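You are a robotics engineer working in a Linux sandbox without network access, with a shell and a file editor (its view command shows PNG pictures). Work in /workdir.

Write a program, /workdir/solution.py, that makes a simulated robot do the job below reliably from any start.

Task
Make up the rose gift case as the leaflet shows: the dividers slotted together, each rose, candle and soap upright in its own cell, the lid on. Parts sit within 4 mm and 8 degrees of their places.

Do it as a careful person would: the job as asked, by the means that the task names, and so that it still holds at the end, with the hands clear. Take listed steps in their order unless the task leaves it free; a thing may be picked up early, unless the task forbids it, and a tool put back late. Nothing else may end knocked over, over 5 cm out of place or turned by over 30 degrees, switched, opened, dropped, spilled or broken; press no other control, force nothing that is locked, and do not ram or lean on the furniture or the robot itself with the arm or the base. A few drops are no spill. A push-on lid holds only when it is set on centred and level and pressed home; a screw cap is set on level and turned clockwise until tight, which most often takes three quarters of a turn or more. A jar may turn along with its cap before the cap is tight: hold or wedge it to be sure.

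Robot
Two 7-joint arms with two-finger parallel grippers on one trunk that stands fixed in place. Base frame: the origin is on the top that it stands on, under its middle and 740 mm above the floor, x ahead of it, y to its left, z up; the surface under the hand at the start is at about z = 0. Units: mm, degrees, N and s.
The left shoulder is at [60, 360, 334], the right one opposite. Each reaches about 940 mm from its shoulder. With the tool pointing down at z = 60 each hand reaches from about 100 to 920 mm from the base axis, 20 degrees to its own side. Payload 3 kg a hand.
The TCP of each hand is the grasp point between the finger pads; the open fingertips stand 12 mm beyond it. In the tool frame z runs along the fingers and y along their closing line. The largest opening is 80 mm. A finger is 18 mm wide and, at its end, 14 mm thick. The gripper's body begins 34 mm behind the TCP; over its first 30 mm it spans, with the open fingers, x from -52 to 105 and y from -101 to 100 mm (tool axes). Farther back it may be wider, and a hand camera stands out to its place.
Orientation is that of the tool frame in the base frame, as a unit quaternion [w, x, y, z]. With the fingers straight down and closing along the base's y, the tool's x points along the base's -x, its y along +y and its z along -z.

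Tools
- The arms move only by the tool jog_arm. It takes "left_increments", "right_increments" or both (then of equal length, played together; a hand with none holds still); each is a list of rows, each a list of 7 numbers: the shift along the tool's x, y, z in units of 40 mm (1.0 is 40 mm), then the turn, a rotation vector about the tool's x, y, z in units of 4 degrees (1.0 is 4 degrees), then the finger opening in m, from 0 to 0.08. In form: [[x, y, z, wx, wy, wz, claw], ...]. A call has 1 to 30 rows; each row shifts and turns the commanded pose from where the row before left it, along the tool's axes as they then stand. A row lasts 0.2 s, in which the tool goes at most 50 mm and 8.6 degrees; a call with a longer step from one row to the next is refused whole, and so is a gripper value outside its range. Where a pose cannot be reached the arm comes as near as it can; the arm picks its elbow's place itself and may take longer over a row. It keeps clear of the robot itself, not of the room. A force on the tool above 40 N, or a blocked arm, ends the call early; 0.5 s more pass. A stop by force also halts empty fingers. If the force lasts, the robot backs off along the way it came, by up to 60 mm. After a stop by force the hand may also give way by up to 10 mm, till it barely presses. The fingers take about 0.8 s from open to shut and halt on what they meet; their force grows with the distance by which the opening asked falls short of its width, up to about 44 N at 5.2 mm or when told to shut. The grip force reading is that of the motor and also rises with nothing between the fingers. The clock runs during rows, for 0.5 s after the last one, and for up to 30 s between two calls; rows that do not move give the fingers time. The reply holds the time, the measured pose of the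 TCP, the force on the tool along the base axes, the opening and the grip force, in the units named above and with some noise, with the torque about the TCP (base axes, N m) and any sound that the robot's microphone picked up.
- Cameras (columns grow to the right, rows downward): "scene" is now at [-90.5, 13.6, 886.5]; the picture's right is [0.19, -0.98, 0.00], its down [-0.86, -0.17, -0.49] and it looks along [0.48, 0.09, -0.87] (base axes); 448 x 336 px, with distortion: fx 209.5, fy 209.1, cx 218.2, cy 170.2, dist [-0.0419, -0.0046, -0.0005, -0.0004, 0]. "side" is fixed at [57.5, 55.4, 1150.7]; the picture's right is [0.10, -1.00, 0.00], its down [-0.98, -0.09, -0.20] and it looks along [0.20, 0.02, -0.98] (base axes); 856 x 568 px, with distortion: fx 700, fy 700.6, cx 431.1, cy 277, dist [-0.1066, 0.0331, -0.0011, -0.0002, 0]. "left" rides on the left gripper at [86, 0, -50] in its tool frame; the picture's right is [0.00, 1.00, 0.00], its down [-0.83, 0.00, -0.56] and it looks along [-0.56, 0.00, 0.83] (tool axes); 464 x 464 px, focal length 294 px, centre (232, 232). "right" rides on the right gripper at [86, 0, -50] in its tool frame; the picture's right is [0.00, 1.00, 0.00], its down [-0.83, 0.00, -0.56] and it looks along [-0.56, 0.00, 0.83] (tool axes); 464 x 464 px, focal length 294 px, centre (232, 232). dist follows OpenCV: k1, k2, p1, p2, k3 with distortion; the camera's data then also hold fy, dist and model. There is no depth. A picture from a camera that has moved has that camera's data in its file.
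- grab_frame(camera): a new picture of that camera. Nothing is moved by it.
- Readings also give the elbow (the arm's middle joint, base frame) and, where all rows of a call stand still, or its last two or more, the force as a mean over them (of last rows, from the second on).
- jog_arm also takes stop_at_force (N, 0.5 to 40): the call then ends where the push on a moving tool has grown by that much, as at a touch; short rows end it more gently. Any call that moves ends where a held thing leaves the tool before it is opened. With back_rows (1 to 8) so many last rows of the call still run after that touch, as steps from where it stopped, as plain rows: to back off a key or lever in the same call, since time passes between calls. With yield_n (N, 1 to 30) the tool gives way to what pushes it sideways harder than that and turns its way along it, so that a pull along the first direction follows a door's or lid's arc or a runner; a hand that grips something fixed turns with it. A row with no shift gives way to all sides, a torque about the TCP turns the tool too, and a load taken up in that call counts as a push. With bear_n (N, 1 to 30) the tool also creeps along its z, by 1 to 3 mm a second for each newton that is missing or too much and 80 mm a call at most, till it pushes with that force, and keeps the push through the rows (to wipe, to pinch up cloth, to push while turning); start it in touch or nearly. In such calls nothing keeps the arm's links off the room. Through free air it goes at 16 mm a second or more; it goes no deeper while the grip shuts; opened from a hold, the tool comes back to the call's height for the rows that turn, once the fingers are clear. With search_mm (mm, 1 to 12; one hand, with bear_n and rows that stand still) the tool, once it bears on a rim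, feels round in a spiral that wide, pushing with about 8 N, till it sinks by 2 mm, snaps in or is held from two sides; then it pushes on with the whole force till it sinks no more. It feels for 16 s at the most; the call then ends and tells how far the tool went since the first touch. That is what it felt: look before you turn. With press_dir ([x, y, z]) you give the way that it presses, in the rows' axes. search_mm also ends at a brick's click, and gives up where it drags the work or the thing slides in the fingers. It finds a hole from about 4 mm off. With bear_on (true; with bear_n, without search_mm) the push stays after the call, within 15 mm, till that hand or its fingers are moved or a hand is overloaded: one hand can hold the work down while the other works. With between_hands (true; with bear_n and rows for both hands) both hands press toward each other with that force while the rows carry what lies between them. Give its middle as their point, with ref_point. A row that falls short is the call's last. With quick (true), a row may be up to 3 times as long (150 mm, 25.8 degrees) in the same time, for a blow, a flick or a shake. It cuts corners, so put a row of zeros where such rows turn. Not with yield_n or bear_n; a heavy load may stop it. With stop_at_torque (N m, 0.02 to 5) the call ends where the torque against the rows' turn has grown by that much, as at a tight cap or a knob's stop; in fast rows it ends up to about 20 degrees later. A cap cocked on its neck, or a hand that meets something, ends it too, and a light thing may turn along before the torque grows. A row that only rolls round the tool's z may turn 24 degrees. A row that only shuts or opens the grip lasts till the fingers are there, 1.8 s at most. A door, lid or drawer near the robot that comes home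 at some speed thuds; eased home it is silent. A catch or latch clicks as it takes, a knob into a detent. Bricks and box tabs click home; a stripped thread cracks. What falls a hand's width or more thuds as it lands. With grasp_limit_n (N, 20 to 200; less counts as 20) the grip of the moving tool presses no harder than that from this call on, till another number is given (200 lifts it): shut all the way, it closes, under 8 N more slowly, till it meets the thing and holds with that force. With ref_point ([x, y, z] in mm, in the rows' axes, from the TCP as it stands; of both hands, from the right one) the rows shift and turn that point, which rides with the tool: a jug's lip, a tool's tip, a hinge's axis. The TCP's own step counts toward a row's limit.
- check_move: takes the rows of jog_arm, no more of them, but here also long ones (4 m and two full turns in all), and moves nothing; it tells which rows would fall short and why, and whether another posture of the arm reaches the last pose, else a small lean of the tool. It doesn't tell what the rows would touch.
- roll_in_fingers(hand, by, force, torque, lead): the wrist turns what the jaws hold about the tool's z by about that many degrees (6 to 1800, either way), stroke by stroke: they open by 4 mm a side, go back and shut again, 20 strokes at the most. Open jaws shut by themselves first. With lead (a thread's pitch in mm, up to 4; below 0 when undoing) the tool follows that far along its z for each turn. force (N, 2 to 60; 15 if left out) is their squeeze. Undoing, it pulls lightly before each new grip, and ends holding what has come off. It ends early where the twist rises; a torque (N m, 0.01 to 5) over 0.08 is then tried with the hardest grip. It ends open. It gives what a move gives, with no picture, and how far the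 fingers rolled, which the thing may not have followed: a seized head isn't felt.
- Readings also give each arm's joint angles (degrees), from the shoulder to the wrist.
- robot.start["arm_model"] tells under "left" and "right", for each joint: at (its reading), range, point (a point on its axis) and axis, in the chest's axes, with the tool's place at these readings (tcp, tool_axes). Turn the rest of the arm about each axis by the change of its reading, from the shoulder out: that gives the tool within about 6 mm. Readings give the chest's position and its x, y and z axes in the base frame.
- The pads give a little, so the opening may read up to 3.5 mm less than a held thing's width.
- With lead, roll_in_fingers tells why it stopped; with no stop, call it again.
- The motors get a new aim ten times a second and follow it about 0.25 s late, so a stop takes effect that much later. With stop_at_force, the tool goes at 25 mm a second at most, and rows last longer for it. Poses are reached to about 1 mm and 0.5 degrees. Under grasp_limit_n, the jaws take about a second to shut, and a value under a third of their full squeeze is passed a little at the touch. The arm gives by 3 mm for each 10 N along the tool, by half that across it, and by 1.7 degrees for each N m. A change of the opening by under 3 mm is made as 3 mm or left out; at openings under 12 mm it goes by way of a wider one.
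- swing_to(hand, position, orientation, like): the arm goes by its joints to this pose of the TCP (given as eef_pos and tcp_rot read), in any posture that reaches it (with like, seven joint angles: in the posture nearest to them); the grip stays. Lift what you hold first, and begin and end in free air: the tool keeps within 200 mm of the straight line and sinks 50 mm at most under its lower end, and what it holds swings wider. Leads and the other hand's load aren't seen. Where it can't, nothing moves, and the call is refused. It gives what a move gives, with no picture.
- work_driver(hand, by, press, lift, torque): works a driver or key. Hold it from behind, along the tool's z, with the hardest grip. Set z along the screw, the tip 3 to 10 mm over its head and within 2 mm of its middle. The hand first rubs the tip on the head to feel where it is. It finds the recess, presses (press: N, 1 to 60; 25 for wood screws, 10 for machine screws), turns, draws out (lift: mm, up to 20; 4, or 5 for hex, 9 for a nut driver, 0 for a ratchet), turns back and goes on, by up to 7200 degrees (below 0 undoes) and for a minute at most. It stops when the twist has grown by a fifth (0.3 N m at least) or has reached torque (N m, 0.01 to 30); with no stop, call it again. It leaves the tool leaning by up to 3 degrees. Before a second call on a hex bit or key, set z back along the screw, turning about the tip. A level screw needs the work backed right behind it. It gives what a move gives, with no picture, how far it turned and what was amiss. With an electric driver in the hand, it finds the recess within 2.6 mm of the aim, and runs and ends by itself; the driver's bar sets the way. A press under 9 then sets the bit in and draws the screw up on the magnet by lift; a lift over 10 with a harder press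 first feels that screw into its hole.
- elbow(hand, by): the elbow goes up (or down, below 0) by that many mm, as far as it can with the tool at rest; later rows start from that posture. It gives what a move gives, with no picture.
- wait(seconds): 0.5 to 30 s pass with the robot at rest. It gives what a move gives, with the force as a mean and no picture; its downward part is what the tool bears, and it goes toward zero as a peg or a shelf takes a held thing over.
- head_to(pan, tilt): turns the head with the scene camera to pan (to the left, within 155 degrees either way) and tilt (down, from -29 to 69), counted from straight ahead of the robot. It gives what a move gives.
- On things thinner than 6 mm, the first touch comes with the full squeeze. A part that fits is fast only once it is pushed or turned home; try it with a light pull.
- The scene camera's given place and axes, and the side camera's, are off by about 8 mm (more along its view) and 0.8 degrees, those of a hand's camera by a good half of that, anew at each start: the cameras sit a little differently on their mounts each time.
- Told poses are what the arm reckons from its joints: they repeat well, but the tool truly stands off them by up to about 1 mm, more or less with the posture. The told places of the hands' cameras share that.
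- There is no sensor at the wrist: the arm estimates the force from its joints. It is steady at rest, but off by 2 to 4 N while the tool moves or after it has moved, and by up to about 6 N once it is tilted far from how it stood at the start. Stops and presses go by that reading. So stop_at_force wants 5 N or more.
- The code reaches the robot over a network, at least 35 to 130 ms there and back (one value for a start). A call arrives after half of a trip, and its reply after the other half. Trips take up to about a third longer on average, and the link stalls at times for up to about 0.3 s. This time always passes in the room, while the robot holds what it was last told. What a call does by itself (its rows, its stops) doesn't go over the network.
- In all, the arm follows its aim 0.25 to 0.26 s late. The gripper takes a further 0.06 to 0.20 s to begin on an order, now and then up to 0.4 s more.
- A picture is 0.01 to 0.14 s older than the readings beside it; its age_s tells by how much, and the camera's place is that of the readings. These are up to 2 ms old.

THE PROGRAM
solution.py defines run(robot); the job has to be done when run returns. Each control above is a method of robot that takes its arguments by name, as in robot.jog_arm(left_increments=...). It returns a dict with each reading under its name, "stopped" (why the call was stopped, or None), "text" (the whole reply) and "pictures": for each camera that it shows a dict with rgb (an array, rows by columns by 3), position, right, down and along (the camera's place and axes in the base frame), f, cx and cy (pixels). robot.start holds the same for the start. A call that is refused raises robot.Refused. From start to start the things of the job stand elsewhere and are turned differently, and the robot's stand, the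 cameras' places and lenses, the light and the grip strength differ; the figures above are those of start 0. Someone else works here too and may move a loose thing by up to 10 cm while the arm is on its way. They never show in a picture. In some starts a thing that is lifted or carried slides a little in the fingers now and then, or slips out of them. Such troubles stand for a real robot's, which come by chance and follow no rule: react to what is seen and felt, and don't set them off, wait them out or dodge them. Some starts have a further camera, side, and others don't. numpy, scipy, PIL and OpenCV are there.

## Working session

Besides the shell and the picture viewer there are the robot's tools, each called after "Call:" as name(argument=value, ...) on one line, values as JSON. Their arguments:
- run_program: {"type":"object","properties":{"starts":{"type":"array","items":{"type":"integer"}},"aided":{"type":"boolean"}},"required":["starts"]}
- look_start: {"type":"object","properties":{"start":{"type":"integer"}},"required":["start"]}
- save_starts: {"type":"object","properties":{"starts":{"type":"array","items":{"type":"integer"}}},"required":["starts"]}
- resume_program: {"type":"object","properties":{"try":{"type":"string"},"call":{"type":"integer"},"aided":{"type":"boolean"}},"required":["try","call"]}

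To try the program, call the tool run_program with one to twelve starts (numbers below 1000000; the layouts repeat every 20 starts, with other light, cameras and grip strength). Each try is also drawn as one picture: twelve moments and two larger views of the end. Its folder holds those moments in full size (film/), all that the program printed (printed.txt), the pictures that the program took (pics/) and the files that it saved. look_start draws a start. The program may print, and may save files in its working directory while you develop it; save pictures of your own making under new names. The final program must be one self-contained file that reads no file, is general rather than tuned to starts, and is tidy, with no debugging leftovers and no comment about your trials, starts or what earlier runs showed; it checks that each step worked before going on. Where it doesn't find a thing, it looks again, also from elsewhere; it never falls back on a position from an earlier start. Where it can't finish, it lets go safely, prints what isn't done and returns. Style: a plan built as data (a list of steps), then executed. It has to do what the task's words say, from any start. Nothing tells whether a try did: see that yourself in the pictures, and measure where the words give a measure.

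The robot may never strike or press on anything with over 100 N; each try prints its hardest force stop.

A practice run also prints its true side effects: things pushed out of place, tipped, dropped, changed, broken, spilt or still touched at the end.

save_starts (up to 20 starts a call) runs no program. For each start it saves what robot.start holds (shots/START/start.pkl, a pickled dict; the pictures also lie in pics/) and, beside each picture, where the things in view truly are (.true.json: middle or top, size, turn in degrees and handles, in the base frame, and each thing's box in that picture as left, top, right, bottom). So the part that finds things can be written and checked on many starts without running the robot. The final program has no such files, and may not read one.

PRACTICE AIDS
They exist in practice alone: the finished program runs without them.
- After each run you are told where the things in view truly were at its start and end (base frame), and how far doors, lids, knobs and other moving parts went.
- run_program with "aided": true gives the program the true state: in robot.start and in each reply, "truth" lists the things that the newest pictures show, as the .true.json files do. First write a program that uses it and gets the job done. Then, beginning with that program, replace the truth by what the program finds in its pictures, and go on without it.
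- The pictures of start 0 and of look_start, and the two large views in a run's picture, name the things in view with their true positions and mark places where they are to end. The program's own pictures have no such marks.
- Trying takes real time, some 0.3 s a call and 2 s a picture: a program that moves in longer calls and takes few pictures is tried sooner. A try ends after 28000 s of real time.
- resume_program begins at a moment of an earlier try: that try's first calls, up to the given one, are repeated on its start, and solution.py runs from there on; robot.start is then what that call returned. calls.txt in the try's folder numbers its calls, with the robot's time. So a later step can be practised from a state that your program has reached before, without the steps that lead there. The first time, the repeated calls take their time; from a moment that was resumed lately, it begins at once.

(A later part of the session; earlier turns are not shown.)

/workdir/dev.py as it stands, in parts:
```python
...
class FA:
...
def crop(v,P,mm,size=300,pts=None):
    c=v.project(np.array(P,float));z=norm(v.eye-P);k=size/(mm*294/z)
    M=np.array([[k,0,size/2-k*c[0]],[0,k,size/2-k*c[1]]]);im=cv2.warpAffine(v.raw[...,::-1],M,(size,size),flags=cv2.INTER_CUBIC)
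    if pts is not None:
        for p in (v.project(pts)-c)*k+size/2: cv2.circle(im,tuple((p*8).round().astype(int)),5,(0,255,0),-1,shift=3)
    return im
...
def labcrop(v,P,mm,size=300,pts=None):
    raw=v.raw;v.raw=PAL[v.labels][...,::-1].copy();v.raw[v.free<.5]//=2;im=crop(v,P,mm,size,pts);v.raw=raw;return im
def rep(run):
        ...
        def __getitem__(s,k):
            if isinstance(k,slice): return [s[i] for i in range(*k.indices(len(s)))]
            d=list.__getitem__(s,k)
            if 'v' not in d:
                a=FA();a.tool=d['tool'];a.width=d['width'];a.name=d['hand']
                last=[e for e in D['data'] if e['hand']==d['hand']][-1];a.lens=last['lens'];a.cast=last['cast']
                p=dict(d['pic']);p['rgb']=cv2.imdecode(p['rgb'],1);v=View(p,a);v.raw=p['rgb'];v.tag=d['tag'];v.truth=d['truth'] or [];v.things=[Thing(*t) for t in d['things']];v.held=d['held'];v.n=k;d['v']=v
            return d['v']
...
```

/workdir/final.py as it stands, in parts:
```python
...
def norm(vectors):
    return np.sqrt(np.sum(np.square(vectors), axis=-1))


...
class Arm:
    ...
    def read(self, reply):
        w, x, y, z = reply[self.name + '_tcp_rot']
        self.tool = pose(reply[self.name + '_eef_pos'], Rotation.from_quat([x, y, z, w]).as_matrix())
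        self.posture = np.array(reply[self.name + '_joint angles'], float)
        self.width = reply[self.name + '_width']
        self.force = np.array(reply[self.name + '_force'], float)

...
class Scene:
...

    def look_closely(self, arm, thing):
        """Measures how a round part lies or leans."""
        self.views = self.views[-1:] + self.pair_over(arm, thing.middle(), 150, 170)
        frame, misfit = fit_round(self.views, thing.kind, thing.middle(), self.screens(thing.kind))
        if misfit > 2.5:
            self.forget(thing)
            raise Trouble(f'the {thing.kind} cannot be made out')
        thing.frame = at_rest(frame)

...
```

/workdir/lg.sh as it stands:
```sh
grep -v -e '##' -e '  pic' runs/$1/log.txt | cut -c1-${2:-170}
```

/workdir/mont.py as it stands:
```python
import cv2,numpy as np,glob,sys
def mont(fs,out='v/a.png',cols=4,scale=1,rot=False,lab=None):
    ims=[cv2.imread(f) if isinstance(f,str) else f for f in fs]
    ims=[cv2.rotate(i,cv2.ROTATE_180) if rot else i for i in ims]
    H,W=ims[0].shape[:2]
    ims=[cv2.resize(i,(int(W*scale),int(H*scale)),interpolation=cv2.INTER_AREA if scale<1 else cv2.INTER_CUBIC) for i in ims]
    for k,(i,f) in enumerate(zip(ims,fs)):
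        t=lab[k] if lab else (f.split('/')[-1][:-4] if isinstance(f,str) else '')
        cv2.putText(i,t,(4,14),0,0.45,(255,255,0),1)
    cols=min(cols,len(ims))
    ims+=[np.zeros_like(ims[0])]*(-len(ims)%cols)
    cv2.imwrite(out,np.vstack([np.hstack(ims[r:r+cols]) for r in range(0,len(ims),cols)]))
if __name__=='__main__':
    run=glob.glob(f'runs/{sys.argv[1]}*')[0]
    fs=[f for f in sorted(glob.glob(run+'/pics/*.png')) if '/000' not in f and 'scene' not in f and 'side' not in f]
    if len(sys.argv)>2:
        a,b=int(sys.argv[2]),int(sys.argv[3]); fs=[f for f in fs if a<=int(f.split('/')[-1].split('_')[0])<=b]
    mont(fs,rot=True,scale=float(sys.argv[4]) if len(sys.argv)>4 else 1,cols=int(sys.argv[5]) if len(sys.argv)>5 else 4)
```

Call:
run_program(starts=[16,17,18,19], aided=true)

```text
start 16: the program ran to its end; ended at 1713 s after 1111 calls; force stops 0; side effects: none; picture: runs/019_start16/film.png
truly, at the start (base frame, mm): gift case middle [350.0, 55.0, 16.0], turned -90.0 degrees; long divider middle [200.0, 296.0, 21.0], turned -84.0 degrees; short divider middle [228.0, -248.0, 21.0], turned -86.0 degrees; long divider middle [240.0, 300.0, 21.0], turned -84.0 degrees; short divider middle [268.0, -245.0, 21.0], turned -86.0 degrees; votive candle middle [327.0, -150.0, 28.0], turned 104.0 degrees; votive candle middle [328.0, -240.0, 28.0], turned -86.0 degrees; rose bloom middle [334.0, -318.0, 29.0], turned -86.0 degrees; rose bloom middle [387.0, -119.0, 29.0], turned -131.0 degrees; rose bloom middle [433.0, -195.0, 29.0], turned -153.0 degrees; rose bloom middle [439.0, -289.0, 29.0], turned -51.0 degrees; round soap middle [475.0, -97.0, 24.0], turned 146.0 degrees; round soap middle [496.0, -229.0, 27.0],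 turned 4.0 degrees; rose bloom middle [514.0, -378.0, 18.0], turned -132.0 degrees; clear case lid middle [366.0, 296.0, 48.0], turned 7.0 degrees; gift case leaflet middle [635.0, 55.0, 133.0], turned -90.0 degrees
truly, at the end (base frame, mm): gift case middle [339.0, 64.0, 16.0], turned -91.0 degrees; long divider middle [312.0, 65.0, 18.0], turned -91.0 degrees; short divider middle [338.0, 34.0, 18.0], turned -1.0 degrees; long divider middle [366.0, 64.0, 18.0], turned -91.0 degrees; short divider middle [339.0, 95.0, 18.0], turned 179.0 degrees; votive candle middle [340.0, 2.0, 25.0], turned 160.0 degrees; votive candle middle [341.0, 125.0, 25.0], turned -159.0 degrees; rose bloom middle [386.0, 9.0, 23.0], turned 14.0 degrees; rose bloom middle [283.0, 3.0, 26.0], turned -129.0 degrees; rose bloom middle [285.0, 125.0, 26.0], turned -135.0 degrees; rose bloom middle [396.0, 124.0, 26.0], turned -64.0 degrees; round soap middle [395.0, 61.0, 24.0], turned 161.0 degrees; round soap middle [285.0, 65.0, 24.0], turned 37.0 degrees; rose bloom middle [339.0, 64.0, 26.0], turned -49.0 degrees; clear case lid middle [442.0, -278.0, 48.0], turned 171.0 degrees
white rose at (0, 0): injected drop
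red rose at (-1, -1): injected drop
lid: injected drop
lid: the red rose is off its place
red rose at (-1, -1): the red rose has slipped out
red rose at (-1, -1): the fingers met something on their way to the red rose
red rose at (-1, -1): the fingers met something on their way to the red rose
red rose at (-1, -1): the fingers met something on their way to the red rose
red rose at (-1, -1): the right arm stopped in row 2 (right hand): the held thing left the tool; the commanded pose is now the measured one
red rose at (-1, -1): the red rose has slipped out
red rose at (-1, -1): the right arm stopped in row 2 (right hand): the held thing left the tool; the commanded pose is now the measured one
red rose at (-1, -1): the red rose has slipped out
red rose at (-1, -1): the left arm stopped in row 2 (left hand): the held thing left the tool; the commanded pose is now the measured one
Not done: red rose at (-1, -1), lid

start 17: the program ran to its end; ended at 1350 s after 1049 calls; force stops 0; side effects: none; picture: runs/019_start17/film.png
truly, at the start (base frame, mm): gift case middle [376.0, 53.0, 16.0], turned -83.0 degrees; long divider middle [214.0, 305.0, 21.0], turned -74.0 degrees; short divider middle [230.0, -230.0, 21.0], turned -90.0 degrees; long divider middle [252.0, 316.0, 21.0], turned -74.0 degrees; short divider middle [270.0, -230.0, 21.0], turned -90.0 degrees; votive candle middle [419.0, -94.0, 24.0], turned 6.0 degrees; votive candle middle [330.0, -230.0, 28.0], turned -90.0 degrees; rose bloom middle [341.0, -332.0, 29.0], turned -37.0 degrees; rose bloom middle [403.0, -152.0, 29.0], turned -90.0 degrees; rose bloom middle [403.0, -230.0, 29.0], turned -90.0 degrees; rose bloom middle [488.0, -294.0, 29.0], turned -179.0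 degrees; round soap middle [492.0, -141.0, 27.0], turned 120.0 degrees; round soap middle [497.0, -221.0, 27.0], turned -118.0 degrees; rose bloom middle [470.0, -383.0, 18.0], turned -1.0 degrees; clear case lid middle [387.0, 354.0, 48.0], turned -74.0 degrees; gift case leaflet middle [633.0, 45.0, 133.0], turned -90.0 degrees
truly, at the end (base frame, mm): gift case middle [376.0, 53.0, 16.0], turned -83.0 degrees; long divider middle [403.0, 58.0, 18.0], turned -83.0 degrees; short divider middle [380.0, 24.0, 18.0], turned -173.0 degrees; long divider middle [349.0, 50.0, 18.0], turned -83.0 degrees; short divider middle [372.0, 84.0, 18.0], turned -173.0 degrees; votive candle middle [383.0, -7.0, 25.0], turned 71.0 degrees; votive candle middle [368.0, 113.0, 25.0], turned -71.0 degrees; rose bloom middle [437.0, 1.0, 26.0], turned -19.0 degrees; rose bloom middle [422.0, 121.0, 26.0], turned -66.0 degrees; rose bloom middle [330.0, -14.0, 26.0], turned -75.0 degrees; rose bloom middle [314.0, 107.0, 26.0], turned -139.0 degrees; round soap middle [321.0, 46.0, 24.0], turned 95.0 degrees; round soap middle [430.0, 59.0, 24.0], turned -31.0 degrees; rose bloom middle [377.0, 54.0, 26.0], turned 10.0 degrees; clear case lid middle [376.0, 54.0, 52.0], turned -82.0 degrees
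short divider at (-0.5, 0): the short divider does not go in
soap at (0, 1): injected drop
soap at (0, 1): the left arm stopped in row 4 (left hand): the held thing left the tool; the commanded pose is now the measured one
soap at (0, 1): the right arm stopped in row 5 (right hand): the held thing left the tool; the commanded pose is now the measured one
soap at (0, -1): injected drop
lid: injected drop
lid: the red rose is off its place
The gift case is made up.

start 18: the program ran to its end; ended at 1009 s after 668 calls; force stops 0; side effects: none; picture: runs/019_start18/film.png
truly, at the start (base frame, mm): gift case middle [259.0, 66.0, 16.0], turned -158.0 degrees; long divider middle [219.0, 448.0, 21.0], turned -104.0 degrees; short divider middle [208.0, -219.0, 21.0], turned -95.0 degrees; long divider middle [258.0, 438.0, 21.0], turned -104.0 degrees; short divider middle [248.0, -222.0, 21.0], turned -95.0 degrees; votive candle middle [326.0, -132.0, 28.0], turned 3.0 degrees; votive candle middle [310.0, -209.0, 28.0], turned -5.0 degrees; rose bloom middle [289.0, -298.0, 29.0], turned -20.0 degrees; rose bloom middle [400.0, -75.0, 18.0], turned -9.0 degrees; rose bloom middle [380.0, -233.0, 29.0], turned -95.0 degrees; rose bloom middle [361.0, -388.0, 18.0], turned 171.0 degrees; round soap middle [471.0, -129.0, 27.0], turned 99.0 degrees; round soap middle [468.0, -243.0, 27.0], turned -76.0 degrees; rose bloom middle [447.0, -316.0, 29.0], turned -95.0 degrees; clear case lid middle [393.0, 403.0, 48.0], turned -104.0 degrees; gift case leaflet middle [622.0, 34.0, 133.0], turned -90.0 degrees
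truly, at the end (base frame, mm): gift case middle [259.0, 66.0, 16.0], turned -158.0 degrees; long divider middle [270.0, 40.0, 18.0], turned -157.0 degrees; short divider middle [231.0, 54.0, 18.0], turned 112.0 degrees; long divider middle [249.0, 91.0, 18.0], turned -158.0 degrees; short divider middle [287.0, 78.0, 18.0], turned 113.0 degrees; votive candle middle [314.0, 87.0, 25.0], turned 8.0 degrees; votive candle middle [418.0, 174.0, 19.0], turned 171.0 degrees; rose bloom middle [289.0, -298.0, 29.0], turned -20.0 degrees; rose bloom middle [400.0, -75.0, 18.0], turned -9.0 degrees; rose bloom middle [380.0, -233.0, 29.0], turned -95.0 degrees; rose bloom middle [361.0, -388.0, 18.0], turned 171.0 degrees; round soap middle [471.0, -129.0, 27.0], turned 99.0 degrees; round soap middle [468.0, -243.0, 27.0], turned -76.0 degrees; rose bloom middle [447.0, -316.0, 29.0], turned -95.0 degrees; clear case lid middle [393.0, 403.0, 48.0], turned -104.0 degrees
candle at (1, 0): injected drop
candle at (1, 0): the left arm stopped in row 2 (left hand): the held thing left the tool; the commanded pose is now the measured one
candle at (-1, 0): the candle is not where it was
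candle at (-1, 0): the candle is not where it was
candle at (-1, 0): the candle is not where it was
candle at (-1, 0): the candle is not where it was
candle at (-1, 0): the candle is not where it was
candle at (-1, 0): the candle is not where it was
candle at (-1, 0): the candle is not where it was
candle at (-1, 0): the candle is not where it was
candle at (-1, 0): the candle is not where it was
candle at (-1, 0): the right arm stopped in row 2 (right hand): the held thing left the tool; the commanded pose is now the measured one
Not done: candle at (-1, 0), soap at (0, 1), soap at (0, -1), white rose at (0, 0), red rose at (1, 1), red rose at (1, -1), red rose at (-1, 1), red rose at (-1, -1), lid

start 19: the program ran to its end; ended at 964 s after 665 calls; force stops 0; side effects: none; picture: runs/019_start19/film.png
truly, at the start (base frame, mm): gift case middle [332.0, 98.0, 16.0], turned 71.0 degrees; long divider middle [225.0, 416.0, 21.0], turned -94.0 degrees; short divider middle [230.0, -230.0, 21.0], turned -90.0 degrees; long divider middle [265.0, 413.0, 21.0], turned -94.0 degrees; short divider middle [270.0, -230.0, 21.0], turned -90.0 degrees; votive candle middle [342.0, -142.0, 28.0], turned 99.0 degrees; votive candle middle [345.0, -231.0, 28.0], turned 8.0 degrees; rose bloom middle [314.0, -318.0, 29.0], turned -146.0 degrees; rose bloom middle [403.0, -152.0, 29.0], turned -90.0 degrees; rose bloom middle [403.0, -230.0, 29.0], turned -90.0 degrees; rose bloom middle [403.0, -308.0, 29.0], turned -90.0 degrees; round soap middle [494.0, -141.0, 27.0], turned -36.0 degrees; round soap middle [485.0, -240.0, 27.0], turned 17.0 degrees; rose bloom middle [549.0, -338.0, 18.0], turned -41.0 degrees; clear case lid middle [432.0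, 461.0, 47.0], turned -83.0 degrees; gift case leaflet middle [635.0, 55.0, 133.0], turned -90.0 degrees
truly, at the end (base frame, mm): gift case middle [332.0, 98.0, 16.0], turned 71.0 degrees; long divider middle [358.0, 89.0, 18.0], turned -109.0 degrees; short divider middle [321.0, 69.0, 18.0], turned 161.0 degrees; long divider middle [306.0, 107.0, 18.0], turned -109.0 degrees; short divider middle [341.0, 127.0, 18.0], turned 161.0 degrees; votive candle middle [351.0, 155.0, 25.0], turned 112.0 degrees; votive candle middle [442.0, -476.0, 19.0], turned 90.0 degrees; rose bloom middle [314.0, -318.0, 29.0], turned -146.0 degrees; rose bloom middle [403.0, -152.0, 29.0], turned -90.0 degrees; rose bloom middle [403.0, -230.0, 29.0], turned -90.0 degrees; rose bloom middle [403.0, -308.0, 29.0], turned -90.0 degrees; round soap middle [494.0, -141.0, 27.0], turned -36.0 degrees; round soap middle [485.0, -240.0, 27.0], turned 17.0 degrees; rose bloom middle [549.0, -338.0, 18.0], turned -41.0 degrees; clear case lid middle [432.0, 461.0, 47.0], turned -83.0 degrees
candle at (1, 0): injected drop
candle at (-1, 0): neither hand can get at the candle
candle at (-1, 0): neither hand can get at the candle
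candle at (-1, 0): neither hand can get at the candle
candle at (-1, 0): neither hand can get at the candle
candle at (-1, 0): the fingers did not shut on the candle
candle at (-1, 0): the candle is not where it was
candle at (-1, 0): the candle is not where it was
candle at (-1, 0): the candle is not where it was
candle at (-1, 0): the candle is not where it was
candle at (-1, 0): the candle is not where it was
candle at (-1, 0): the candle is not where it was
candle at (-1, 0): the candle is not where it was
Not done: candle at (-1, 0), soap at (0, 1), soap at (0, -1), white rose at (0, 0), red rose at (1, 1), red rose at (1, -1), red rose at (-1, 1), red rose at (-1, -1), lid
```

```bash
cd /workdir; sh lg.sh 019_start18 200 | sed -n '/===== candle at (1, 0)/,$p' | cut -c1-230
```

```text
===== candle at (1, 0)
  state 4 call 219 
found [('red rose', 289.0, -298.0, 28.0, 0), ('red rose', 382.0, -234.0, 29.0, 12), ('red rose', 400.0, -77.0, 21.0, 85), ('soap', 470.0, -129.0, 28.0, 0), ('candle', 311.0, -209.0, 28.0, 0), ('candle
choose 144 [('r', 80), ('r', 79), ('r', 78), ('l', 98), ('l', 98), ('l', 98)]
hold left candle [ 311.  -209.4   28. ] [ 0.  0. 39.] 180.0 105.0 [ 62.   30.5   4.4 111.3  -3.6  38.3  -6.4]
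round (array([-0.7, -0.2,  0.3]), np.float64(0.5292656477696198), np.float32(0.795378))
gripped 37.1
INJECTED at [315.7  88.  103.8] 0.8
TROUBLE injected drop 
===== candle at (1, 0)
  state 5 call 240 
case [-0.3  0.2  0.1 -0.  -0.  -0. ] 0.91
in the case candle 0.85 [345.   38.7  25.9] 89.73
===== candle at (1, 0)
  state 6 call 262 
choose 12 []
choose 12 []
choose 12 [('r', 19), ('r', 19), ('r', 18), ('l', 26), ('l', 32), ('l', 32)]
hold left candle [345.   38.7  25.9] [ 0.1 18.6 20.1] 90.27 2.09 [ 47.4   7.2   1.  151.   -0.3  21.8 -26.4]
gripped 27.2
TROUBLE the left arm stopped in row 2 (left hand): the held thing left the tool; the commanded pose is now the measured one 
===== candle at (1, 0)
  state 7 call 271 
case [ 0.3 -0.  -0.1 -0.  -0.   0. ] 0.91
in the case candle 0.94 [345.2  37.8  25. ] 89.84
===== candle at (1, 0)
  state 8 call 295 
choose 16 []
choose 16 []
choose 16 [('r', 19), ('r', 14), ('r', 8), ('l', 25), ('l', 29), ('l', 22)]
hold left candle [345.2  37.8  25. ] [ 0.5 19.5 20.1] 90.16 9.42 [ 47.6   7.3   0.9 150.8  -0.3  21.9 -26.3]
gripped 33.3
put down at [415.  175.1  37.4] 179.84
left 2.1
===== candle at (1, 0)
  state 9 call 311 
found [('red rose', 289.0, -298.0, 28.0, 0), ('red rose', 382.0, -234.0, 29.0, 12), ('red rose', 400.0, -77.0, 21.0, 85), ('red rose', 360.0, -384.0, 23.0, 52), ('soap', 467.0, -242.0, 28.0, 0), ('soa
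closely [ 326.7 -131.9   28. ] 0.0 [0. 0. 1.]
choose 72 [('r', 113), ('r', 107), ('r', 102), ('l', 107), ('l', 105), ('l', 103)]
hold right candle [ 326.7 -131.9   28. ] [ 0.   0.  40.5] 170.0 -120.0 [ 26.4  -0.1  15.1 157.6  -5.9  32.1 -13.2]
round (array([-0.2, -0.3,  1. ]), np.float64(0.8116703553202909), np.float32(0.76011455))
gripped 36.8
case [-1.6 -0.3 -0.7 -0.1  0.  -0.1] 0.78
lowered [-0.4 -0.8  0. ] [-0.3 -0.8 -0.2]
case [ 0.7 -0.3 -1.  -0.   0.1  0.1] 0.85
in cell candle [-2.  -1.2] 0.93 1.0
offset 2.33
===== candle at (-1, 0)
  state 10 call 352 
found [('candle', 414.0, 176.0, 22.0, 97)]
closely [415.2 175.4  21.2] 80.99 [ 0.1 -1.   0.2]
choose 38 [('r', 72), ('r', 83), ('r', 77), ('l', 68), ('l', 56), ('l', 75)]
hold right candle [415.2 175.4  21.2] [ 0.  0. 28.] 120.0 -84.47 [  2.   49.   48.4 117.  -50.4  21.2 -13.8]
round (array([0.2, 0. , 0.5]), np.float64(1.3968820453721555), np.float32(0.3116531))
TROUBLE the candle is not where it was 
===== candle at (-1, 0)
  state 11 call 375 
===== candle at (-1, 0)
  state 12 call 382 
found [('candle', 415.0, 177.0, 23.0, 97)]
closely [415.3 178.   21.1] 96.7 [-0.  -1.  -0.1]
choose 22 [('r', 32), ('r', 18), ('l', 39), ('l', 26)]
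hold left candle [415.3 178.   21.1] [ 0.3 16.9 26. ] 120.0 -90.98 [ -26.5   45.7   69.1  131.9  -65.2   85.5 -183.5]
round (array([-0.,  0., -0.]), np.float64(1.6625157904717056), np.float32(0.18930928))
TROUBLE the candle is not where it was 
===== candle at (-1, 0)
  state 13 call 404 
lid [394.7 393.8   6.4] 1.14 193 349
===== candle at (-1, 0)
  state 14 call 412 
found [('red rose', 405.0, -65.0, 24.0, 86), ('candle', 415.0, 177.0, 24.0, 97)]
closely [415.  177.9  21.1] 96.7 [-0.  -1.  -0.1]
choose 22 [('r', 52), ('r', 45), ('l', 35), ('l', 43)]
hold right candle [415.  177.9  21.1] [ 0.2  9.9 26.8] 120.0 -90.98 [  5.4  46.3  38.8 124.2 -47.9  -5.5 -11. ]
round (array([ 0.,  0., -0.]), np.float64(1.8353671707117565), np.float32(0.26268962))
TROUBLE the candle is not where it was 
===== candle at (-1, 0)
  state 15 call 435 
lid [387.3 396.4   0.2] 3.87 221 378
===== candle at (-1, 0)
  state 16 call 441 
found [('candle', 414.0, 177.0, 24.0, 97)]
closely [414.5 176.7  20.9] 92.36 [ 0.1 -1.  -0. ]
choose 25 [('r', 76), ('r', 62), ('r', 65), ('l', 53), ('l', 58), ('l', 58)]
hold right candle [414.5 176.7  20.9] [ 0.  0. 28.] 120.0 -86.26 [ -0.   50.9  45.3 121.  -53.2   5.3 -13.2]
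round (array([ 0. ,  0.1, -0.1]), np.float64(1.254492263210838), np.float32(0.23817058))
TROUBLE the candle is not where it was 
===== candle at (-1, 0)
  state 17 call 465 
===== candle at (-1, 0)
  state 18 call 473 
found [('candle', 415.0, 174.0, 27.0, 47)]
closely [415.6 174.6  22. ] 20.13 [-0.1  0.3  0.9]
choose 31 [('r', 93), ('r', 84), ('r', 90), ('l', 58), ('l', 54), ('l', 20)]
hold right candle [415.6 174.6  22. ] [ 0.   0.  40.5] 170.0 105.0 [  12.5   58.9   59.9   95.4  -62.7   70.7 -192.3]
round (array([-0.5,  0.7, -1.8]), np.float64(3.2603951441747676), np.float32(0.69069767))
TROUBLE the candle is not where it was 
===== candle at (-1, 0)
  state 19 call 497 
===== candle at (-1, 0)
  state 20 call 504 
found [('candle', 415.0, 178.0, 24.0, 97)]
closely [415.  177.9  21. ] 96.7 [-0.  -1.  -0.1]
choose 22 [('r', 34), ('r', 23), ('l', 1), ('l', -36)]
hold right candle [415.  177.9  21. ] [ 0.2  9.9 26.8] 120.0 -90.98 [  5.4  46.3  38.8 124.2 -47.9  -5.5 -11. ]
round (array([-0.3,  0.2,  0.1]), np.float64(1.3436468169372304), np.float32(0.2702002))
TROUBLE the candle is not where it was 
===== candle at (-1, 0)
  state 21 call 528 
===== candle at (-1, 0)
  state 22 call 537 
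found [('candle', 415.0, 177.0, 24.0, 97)]
closely [415.  176.7  20.9] 96.7 [-0.  -1.  -0.1]
choose 21 [('r', 20), ('r', 19), ('l', 43), ('l', 24)]
hold left candle [415.  176.7  20.9] [ 0.3 16.9 26. ] 120.0 -90.98 [ -26.1   45.4   68.8  131.8  -65.    85.3 -183.6]
round (array([0., 0., 0.]), np.float64(1.521352158476818), np.float32(0.18643603))
TROUBLE the candle is not where it was 
===== candle at (-1, 0)
  state 23 call 561 
lid [393.2 403.1   7.8] 0.41 362 450
===== candle at (-1, 0)
  state 24 call 569 
found [('candle', 415.0, 174.0, 27.0, 47)]
closely [414.7 177.7  20.8] 96.7 [-0.  -1.  -0.1]
choose 22 [('r', 7), ('r', 11), ('l', 14), ('l', -24)]
hold left candle [414.7 177.7  20.8] [ 0.2  9.9 26.8] 120.0 -90.98 [ -24.4   44.1   66.5  132.   -64.5   83.2 -183.7]
round (array([ 0.2, -0.2,  0. ]), np.float64(1.704043360910127), np.float32(0.18198824))
TROUBLE the candle is not where it was 
===== candle at (-1, 0)
  state 25 call 590 
===== candle at (-1, 0)
  state 26 call 598 
found [('candle', 415.0, 177.0, 24.0, 97)]
closely [415.2 176.2  20.7] 96.7 [-0.  -1.  -0.1]
choose 21 [('r', 31), ('l', 39)]
hold left candle [415.2 176.2  20.7] [ 0.2  9.9 26.8] 120.0 -90.98 [ -24.2   44.3   66.3  131.7  -64.5   83.3 -183.7]
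round (array([-0.2, -0.1, -0.2]), np.float64(1.3909170049501238), np.float32(0.17681703))
TROUBLE the candle is not where it was 
===== candle at (-1, 0)
  state 27 call 622 
===== candle at (-1, 0)
  state 28 call 630 
found [('candle', 415.0, 174.0, 27.0, 47)]
closely [415.6 174.7  22.2] 20.13 [-0.1  0.3  0.9]
choose 30 [('r', 84), ('r', 105), ('r', 74), ('l', 89), ('l', 77), ('l', 75)]
hold right candle [415.6 174.7  22.2] [ 0.  0. 39.] 180.0 -105.0 [ 59.6  42.2   2.5  90.  -19.5  62.3  -2. ]
round (array([-0.4, -0.4, -0.5]), np.float64(1.8771684090965488), np.float32(0.5821223))
gripped 31.0
TROUBLE the right arm stopped in row 2 (right hand): the held thing left the tool; the commanded pose is now the measured one 
===== candle at (-1, 0)
  state 29 call 657 
lid [393.5 403.5   6.8] 0.36 321 340
cpu 253.91
```

```bash
cd /workdir && sh lg.sh 019_start19 200 | sed -n '/===== candle at (1, 0)/,$p' | cut -c1-230
```

```text
===== candle at (1, 0)
  state 4 call 217 
found [('red rose', 314.0, -318.0, 28.0, 0), ('red rose', 404.0, -309.0, 30.0, 12), ('red rose', 403.0, -152.0, 28.0, 0), ('red rose', 403.0, -230.0, 28.0, 0), ('soap', 483.0, -240.0, 28.0, 0), ('soap
choose 118 [('r', 83), ('r', 83), ('r', 78), ('l', 90), ('l', 90), ('l', 89)]
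hold left candle [ 344.9 -230.7   28. ] [ 0.  0. 39.] 180.0 45.0 [ 57.1  35.5   7.7 102.8  -6.7  42.2 -66.6]
round (array([0.2, 0.1, 1. ]), np.float64(0.570412263487369), np.float32(0.7991388))
gripped 37.0
INJECTED at [351.2 104.7 104.2] 0.66
TROUBLE injected drop 
===== candle at (1, 0)
  state 5 call 238 
case [-0.2  0.2 -0.1 -0.   0.   0.1] 0.89
in the case candle 0.91 [371.5  29.5  25.5] 91.36
===== candle at (1, 0)
  state 6 call 262 
choose 14 []
choose 14 []
choose 14 [('r', 29), ('r', 28), ('r', 23), ('l', 29), ('l', 22), ('l', 20)]
hold right candle [371.5  29.5  25.5] [ 0.3 19.  19.6] 88.64 19.08 [  47.1   15.4    4.   137.8   -2.4   26.9 -112. ]
gripped 32.2
put down at [465.  -50.   37.9] 178.82
left 1.6
===== candle at (1, 0)
  state 7 call 280 
found [('red rose', 314.0, -318.0, 28.0, 0), ('red rose', 402.0, -308.0, 28.0, 0), ('red rose', 403.0, -231.0, 28.0, 0), ('red rose', 403.0, -152.0, 28.0, 0), ('soap', 495.0, -141.0, 28.0, 0), ('soap'
closely [ 341.7 -141.8   28. ] 0.0 [0. 0. 1.]
choose 68 [('r', 99), ('r', 99), ('r', 98), ('l', 81), ('l', 79), ('l', 78)]
hold right candle [ 341.7 -141.8   28. ] [ 0.   0.  40.5] 170.0 -165.0 [  7.2   0.6  29.4 156.8   6.3  32.2  15.9]
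round (array([-0.1,  0. ,  0.4]), np.float64(0.4314899284086664), np.float32(0.77555555))
gripped 36.7
case [-0.4  0.5 -0.1  0.   0.  -0.2] 0.8
lowered [-0.2 -0.9  1.5] [-0.1 -0.3 -0.5]
case [ 0.1 -0.7  0.   0.   0.   0.1] 0.78
in cell candle [-0.4  0.4] 0.81 1.0
offset 0.57
===== candle at (-1, 0)
  state 8 call 322 
found [('red rose', 402.0, -152.0, 28.0, 0), ('soap', 494.0, -142.0, 28.0, 0), ('candle', 463.0, -49.0, 21.0, 97)]
closely [463.1 -49.1  20.1] 96.83 [ 0.7  0.7 -0.1]
choose 0 []
choose 0 []
choose 0 []
choose 0 []
TROUBLE neither hand can get at the candle 
===== candle at (-1, 0)
  state 9 call 339 
found [('red rose', 402.0, -152.0, 28.0, 0), ('soap', 493.0, -141.0, 28.0, 0), ('candle', 463.0, -49.0, 21.0, 97)]
closely [463.1 -48.9  19.7] 92.48 [ 0.6  0.8 -0. ]
choose 0 []
choose 0 []
choose 0 []
choose 0 []
TROUBLE neither hand can get at the candle 
===== candle at (-1, 0)
  state 10 call 354 
found [('red rose', 402.0, -152.0, 28.0, 0), ('soap', 494.0, -142.0, 28.0, 0), ('candle', 463.0, -49.0, 21.0, 97)]
closely [463.2 -48.9  19.9] 92.48 [ 0.6  0.8 -0. ]
choose 0 []
choose 0 []
choose 0 []
choose 0 []
TROUBLE neither hand can get at the candle 
===== candle at (-1, 0)
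  state 11 call 369 
found [('red rose', 402.0, -152.0, 28.0, 0), ('soap', 493.0, -142.0, 28.0, 0), ('candle', 463.0, -49.0, 21.0, 97)]
closely [463.2 -48.9  20.1] 92.48 [ 0.6  0.8 -0. ]
choose 0 []
choose 0 []
choose 0 []
choose 0 []
TROUBLE neither hand can get at the candle 
===== candle at (-1, 0)
  state 12 call 384 
found [('red rose', 403.0, -230.0, 28.0, 0), ('red rose', 403.0, -152.0, 28.0, 0), ('soap', 494.0, -141.0, 28.0, 0), ('candle', 464.0, -46.0, 27.0, 41)]
closely [463.8 -46.4  28.1] 33.67 [-0.3 -0.4  0.8]
choose 23 [('r', 89), ('r', 88), ('r', 88), ('l', 138), ('l', 137), ('l', 134)]
hold left candle [463.8 -46.4  28.1] [ 0.  0. 39.] 180.0 105.0 [ 60.4  31.6  -4.5 110.9 -36.1  55.8   6.8]
round (array([ 0.2,  0.4, -1.3]), np.float64(1.873573442442713), np.float32(0.53244245))
gripped 0.0
TROUBLE the fingers did not shut on the candle 
===== candle at (-1, 0)
  state 13 call 417 
===== candle at (-1, 0)
  state 14 call 427 
found [('red rose', 403.0, -152.0, 28.0, 0), ('soap', 494.0, -142.0, 28.0, 0), ('candle', 480.0, -40.0, 21.0, 97)]
closely [480.4 -40.4  19.6] 93.12 [ 0.9  0.3 -0.1]
choose 2 []
choose 2 []
choose 2 [('r', -35), ('r', -41), ('l', -54), ('l', -54)]
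hold right candle [480.4 -40.4  19.6] [-9.5 -3.2 27.5] 110.0 -161.21 [ 28.5  32.8   6.6 108.    3.   61.7  14.1]
round (array([-0.2,  0. , -0.1]), np.float64(1.0306949099863094), np.float32(0.56842273))
gripped 36.7
put down at [ 448.1 -475.    28.6] 160.23
left 1.1
===== candle at (-1, 0)
  state 15 call 464 
found [('white rose', 548.0, -338.0, 20.0, 88), ('candle', 441.0, -475.0, 19.0, 88)]
closely [ 440.7 -474.5   18.7] 92.1 [ 1. -0. -0.]
choose 32 [('r', 94), ('r', 84), ('r', 49)]
hold right candle [ 440.7 -474.5   18.7] [-10.    0.2  27.6] 120.0 -1.27 [ -26.    22.4   12.6  127.7  -12.3   62.7 -182.9]
round (array([-0. ,  0.1, -0.3]), np.float64(1.1021565024964737), np.float32(0.21738485))
TROUBLE the candle is not where it was 
===== candle at (-1, 0)
  state 16 call 485 
===== candle at (-1, 0)
  state 17 call 493 
found [('white rose', 548.0, -338.0, 21.0, 83), ('candle', 441.0, -474.0, 20.0, 92)]
closely [ 440.8 -474.1   18.8] 87.77 [1.  0.1 0. ]
choose 38 [('r', 85), ('r', 80), ('r', 68)]
hold right candle [ 440.8 -474.1   18.8] [ 0.  0. 28.] 120.0 3.46 [ -17.9   20.2    4.9  132.2  -11.3   55.  -187.6]
round (array([-0. ,  0.1, -0.2]), np.float64(0.8853870552647685), np.float32(0.23231877))
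TROUBLE the candle is not where it was 
===== candle at (-1, 0)
  state 18 call 513 
===== candle at (-1, 0)
  state 19 call 521 
found [('white rose', 547.0, -338.0, 23.0, 56), ('candle', 441.0, -474.0, 19.0, 88)]
closely [ 440.7 -474.4   18.9] 92.1 [ 1. -0. -0.]
choose 32 [('r', 76), ('r', 48), ('r', 38)]
hold right candle [ 440.7 -474.4   18.9] [-10.    0.2  27.6] 120.0 -1.27 [ -26.    22.4   12.6  127.7  -12.3   62.7 -182.9]
round (array([ 0. ,  0.1, -0.7]), np.float64(1.2554034088724109), np.float32(0.21022561))
TROUBLE the candle is not where it was 
===== candle at (-1, 0)
  state 20 call 542 
===== candle at (-1, 0)
  state 21 call 550 
found [('white rose', 547.0, -339.0, 22.0, 83), ('candle', 441.0, -474.0, 19.0, 92)]
closely [ 440.6 -474.1   18.6] 92.1 [ 1. -0. -0.]
choose 32 [('r', 108), ('r', 90), ('r', 59)]
hold right candle [ 440.6 -474.1   18.6] [-10.    0.2  27.6] 120.0 -1.27 [ -13.4   21.8    0.2  128.    -7.2   61.9 -186.7]
round (array([ 0. ,  0. , -0.2]), np.float64(1.0128895722937301), np.float32(0.22101873))
TROUBLE the candle is not where it was 
===== candle at (-1, 0)
  state 22 call 570 
===== candle at (-1, 0)
  state 23 call 576 
found [('white rose', 547.0, -338.0, 21.0, 83), ('candle', 441.0, -475.0, 19.0, 88)]
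closely [ 440.8 -474.3   19.3] 92.1 [ 1. -0. -0.]
choose 32 [('r', 78), ('r', 64), ('r', 35)]
hold right candle [ 440.8 -474.3   19.3] [-10.    0.2  27.6] 120.0 -1.27 [ -26.    22.3   12.7  127.7  -12.3   62.8 -182.9]
round (array([ 0. ,  0. , -0.8]), np.float64(1.2330938528314972), np.float32(0.20839536))
TROUBLE the candle is not where it was 
===== candle at (-1, 0)
  state 24 call 597 
===== candle at (-1, 0)
  state 25 call 605 
found [('white rose', 547.0, -338.0, 23.0, 56), ('candle', 441.0, -475.0, 19.0, 88)]
closely [ 440.8 -474.4   18.9] 92.1 [ 1. -0. -0.]
choose 32 [('r', 84), ('r', 59), ('r', 54)]
hold right candle [ 440.8 -474.4   18.9] [-10.    0.2  27.6] 120.0 -1.27 [ -26.    22.4   12.6  127.7  -12.3   62.7 -182.9]
round (array([ 0.1,  0.1, -0.7]), np.float64(0.9655679521104128), np.float32(0.21181683))
TROUBLE the candle is not where it was 
===== candle at (-1, 0)
  state 26 call 626 
===== candle at (-1, 0)
  state 27 call 634 
found [('white rose', 547.0, -338.0, 21.0, 83), ('candle', 441.0, -474.0, 20.0, 92)]
closely [ 440.9 -474.4   18.7] 92.1 [ 1. -0. -0.]
choose 32 [('r', 77), ('r', 53), ('r', 22)]
hold right candle [ 440.9 -474.4   18.7] [-10.    0.2  27.6] 120.0 -1.27 [ -26.    22.4   12.6  127.7  -12.3   62.7 -182.9]
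round (array([ 0. ,  0. , -0.7]), np.float64(1.270317639684242), np.float32(0.2106114))
TROUBLE the candle is not where it was 
cpu 184.6
```

```bash
cd /workdir && cat > e.py <<'E'
exec(open('dev.py').read())
ims=[]
for run,P in (('019_start18',(416,176,19)),('019_start19',None)):
    A=rep(run);n=0
    for k in range(len(A)):
        d=list.__getitem__(A,k)
        if not ('look_closely' in d['tag'] or d['tag'].endswith('take')): continue
        T=[t for t in d['truth'] or [] if t['name']=='votive candle' and t.get('tilt',0)>50]
        if not T or norm(np.array(T[0]['centre'])-d['tool'][:3,3])>200: continue
        v=A[k];print(run,k,d['tag'],T[0]);n+=1
        if n<=3 or (run.endswith('19') and n in (11,12,13,14,15,16)):
            ims+=[crop(v,T[0]['centre'],80,230),labcrop(v,T[0]['centre'],80,230)]
mont(ims,cols=6)
E
python3 e.py | cut -c1-250 | awk 'NR<5 || /start19/' | head -24
```

```text
019_start18 65 attempt/find/look_closely/pair_over {'name': 'votive candle', 'centre': [415.0, 176.0, 19.0], 'size': [38.0, 37.0, 40.0], 'yaw': -180.0, 'tilt': 90, 'foot_top_z': [-4.0, 41.0]}
019_start18 66 attempt/find/look_closely/pair_over {'name': 'votive candle', 'centre': [415.0, 176.0, 19.0], 'size': [38.0, 37.0, 40.0], 'yaw': -180.0, 'tilt': 90, 'foot_top_z': [-4.0, 41.0]}
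019_start18 67 attempt/clear_up/set_aside/take {'name': 'votive candle', 'centre': [415.0, 176.0, 19.0], 'size': [38.0, 37.0, 40.0], 'yaw': -180.0, 'tilt': 90, 'foot_top_z': [-4.0, 41.0]}
019_start18 72 attempt/find/look_closely/pair_over {'name': 'votive candle', 'centre': [415.0, 176.0, 19.0], 'size': [38.0, 37.0, 40.0], 'yaw': -180.0, 'tilt': 90, 'foot_top_z': [-4.0, 41.0]}
019_start19 52 attempt/find/look_closely/pair_over {'name': 'votive candle', 'centre': [464.0, -49.0, 19.0], 'size': [38.0, 37.0, 40.0], 'yaw': 138.0, 'tilt': 90, 'foot_top_z': [-5.0, 43.0]}
019_start19 53 attempt/find/look_closely/pair_over {'name': 'votive candle', 'centre': [464.0, -49.0, 19.0], 'size': [38.0, 37.0, 40.0], 'yaw': 138.0, 'tilt': 90, 'foot_top_z': [-5.0, 43.0]}
019_start19 54 attempt/take {'name': 'votive candle', 'centre': [464.0, -49.0, 19.0], 'size': [38.0, 37.0, 40.0], 'yaw': 138.0, 'tilt': 90, 'foot_top_z': [-5.0, 43.0]}
019_start19 59 attempt/find/look_closely/pair_over {'name': 'votive candle', 'centre': [464.0, -49.0, 19.0], 'size': [38.0, 37.0, 40.0], 'yaw': 138.0, 'tilt': 90, 'foot_top_z': [-5.0, 43.0]}
019_start19 60 attempt/find/look_closely/pair_over {'name': 'votive candle', 'centre': [464.0, -49.0, 19.0], 'size': [38.0, 37.0, 40.0], 'yaw': 138.0, 'tilt': 90, 'foot_top_z': [-5.0, 43.0]}
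019_start19 63 attempt/find/look_closely/pair_over {'name': 'votive candle', 'centre': [464.0, -49.0, 19.0], 'size': [38.0, 37.0, 40.0], 'yaw': 138.0, 'tilt': 90, 'foot_top_z': [-5.0, 43.0]}
019_start19 64 attempt/find/look_closely/pair_over {'name': 'votive candle', 'centre': [464.0, -49.0, 19.0], 'size': [38.0, 37.0, 40.0], 'yaw': 138.0, 'tilt': 90, 'foot_top_z': [-5.0, 43.0]}
019_start19 67 attempt/find/look_closely/pair_over {'name': 'votive candle', 'centre': [464.0, -49.0, 19.0], 'size': [38.0, 37.0, 40.0], 'yaw': 138.0, 'tilt': 90, 'foot_top_z': [-5.0, 43.0]}
019_start19 68 attempt/find/look_closely/pair_over {'name': 'votive candle', 'centre': [464.0, -49.0, 19.0], 'size': [38.0, 37.0, 40.0], 'yaw': 138.0, 'tilt': 90, 'foot_top_z': [-5.0, 43.0]}
019_start19 71 attempt/find/look_closely/pair_over {'name': 'votive candle', 'centre': [464.0, -49.0, 19.0], 'size': [38.0, 37.0, 40.0], 'yaw': 138.0, 'tilt': 90, 'foot_top_z': [-5.0, 43.0]}
019_start19 72 attempt/find/look_closely/pair_over {'name': 'votive candle', 'centre': [464.0, -49.0, 19.0], 'size': [38.0, 37.0, 40.0], 'yaw': 138.0, 'tilt': 90, 'foot_top_z': [-5.0, 43.0]}
019_start19 75 attempt/find/look_closely/pair_over {'name': 'votive candle', 'centre': [464.0, -49.0, 19.0], 'size': [38.0, 37.0, 40.0], 'yaw': 138.0, 'tilt': 90, 'foot_top_z': [-5.0, 43.0]}
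019_start19 76 attempt/find/look_closely/pair_over {'name': 'votive candle', 'centre': [464.0, -49.0, 19.0], 'size': [38.0, 37.0, 40.0], 'yaw': 138.0, 'tilt': 90, 'foot_top_z': [-5.0, 43.0]}
019_start19 77 attempt/take {'name': 'votive candle', 'centre': [464.0, -49.0, 19.0], 'size': [38.0, 37.0, 40.0], 'yaw': 138.0, 'tilt': 90, 'foot_top_z': [-5.0, 43.0]}
019_start19 82 attempt/find/look_closely/pair_over {'name': 'votive candle', 'centre': [481.0, -40.0, 19.0], 'size': [38.0, 37.0, 40.0], 'yaw': 109.0, 'tilt': 90, 'foot_top_z': [0.0, 37.0]}
019_start19 83 attempt/find/look_closely/pair_over {'name': 'votive candle', 'centre': [481.0, -40.0, 19.0], 'size': [38.0, 37.0, 40.0], 'yaw': 109.0, 'tilt': 90, 'foot_top_z': [0.0, 37.0]}
019_start19 84 attempt/clear_up/<genexpr>/set_aside/take {'name': 'votive candle', 'centre': [481.0, -40.0, 19.0], 'size': [38.0, 37.0, 40.0], 'yaw': 109.0, 'tilt': 90, 'foot_top_z': [0.0, 37.0]}
019_start19 88 attempt/find/look_closely/pair_over {'name': 'votive candle', 'centre': [442.0, -476.0, 19.0], 'size': [38.0, 37.0, 40.0], 'yaw': 90.0, 'tilt': 90, 'foot_top_z': [0.0, 37.0]}
019_start19 89 attempt/find/look_closely/pair_over {'name': 'votive candle', 'centre': [442.0, -476.0, 19.0], 'size': [38.0, 37.0, 40.0], 'yaw': 90.0, 'tilt': 90, 'foot_top_z': [0.0, 37.0]}
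019_start19 90 attempt/clear_up/set_aside/take {'name': 'votive candle', 'centre': [442.0, -476.0, 19.0], 'size': [38.0, 37.0, 40.0], 'yaw': 90.0, 'tilt': 90, 'foot_top_z': [0.0, 37.0]}
```

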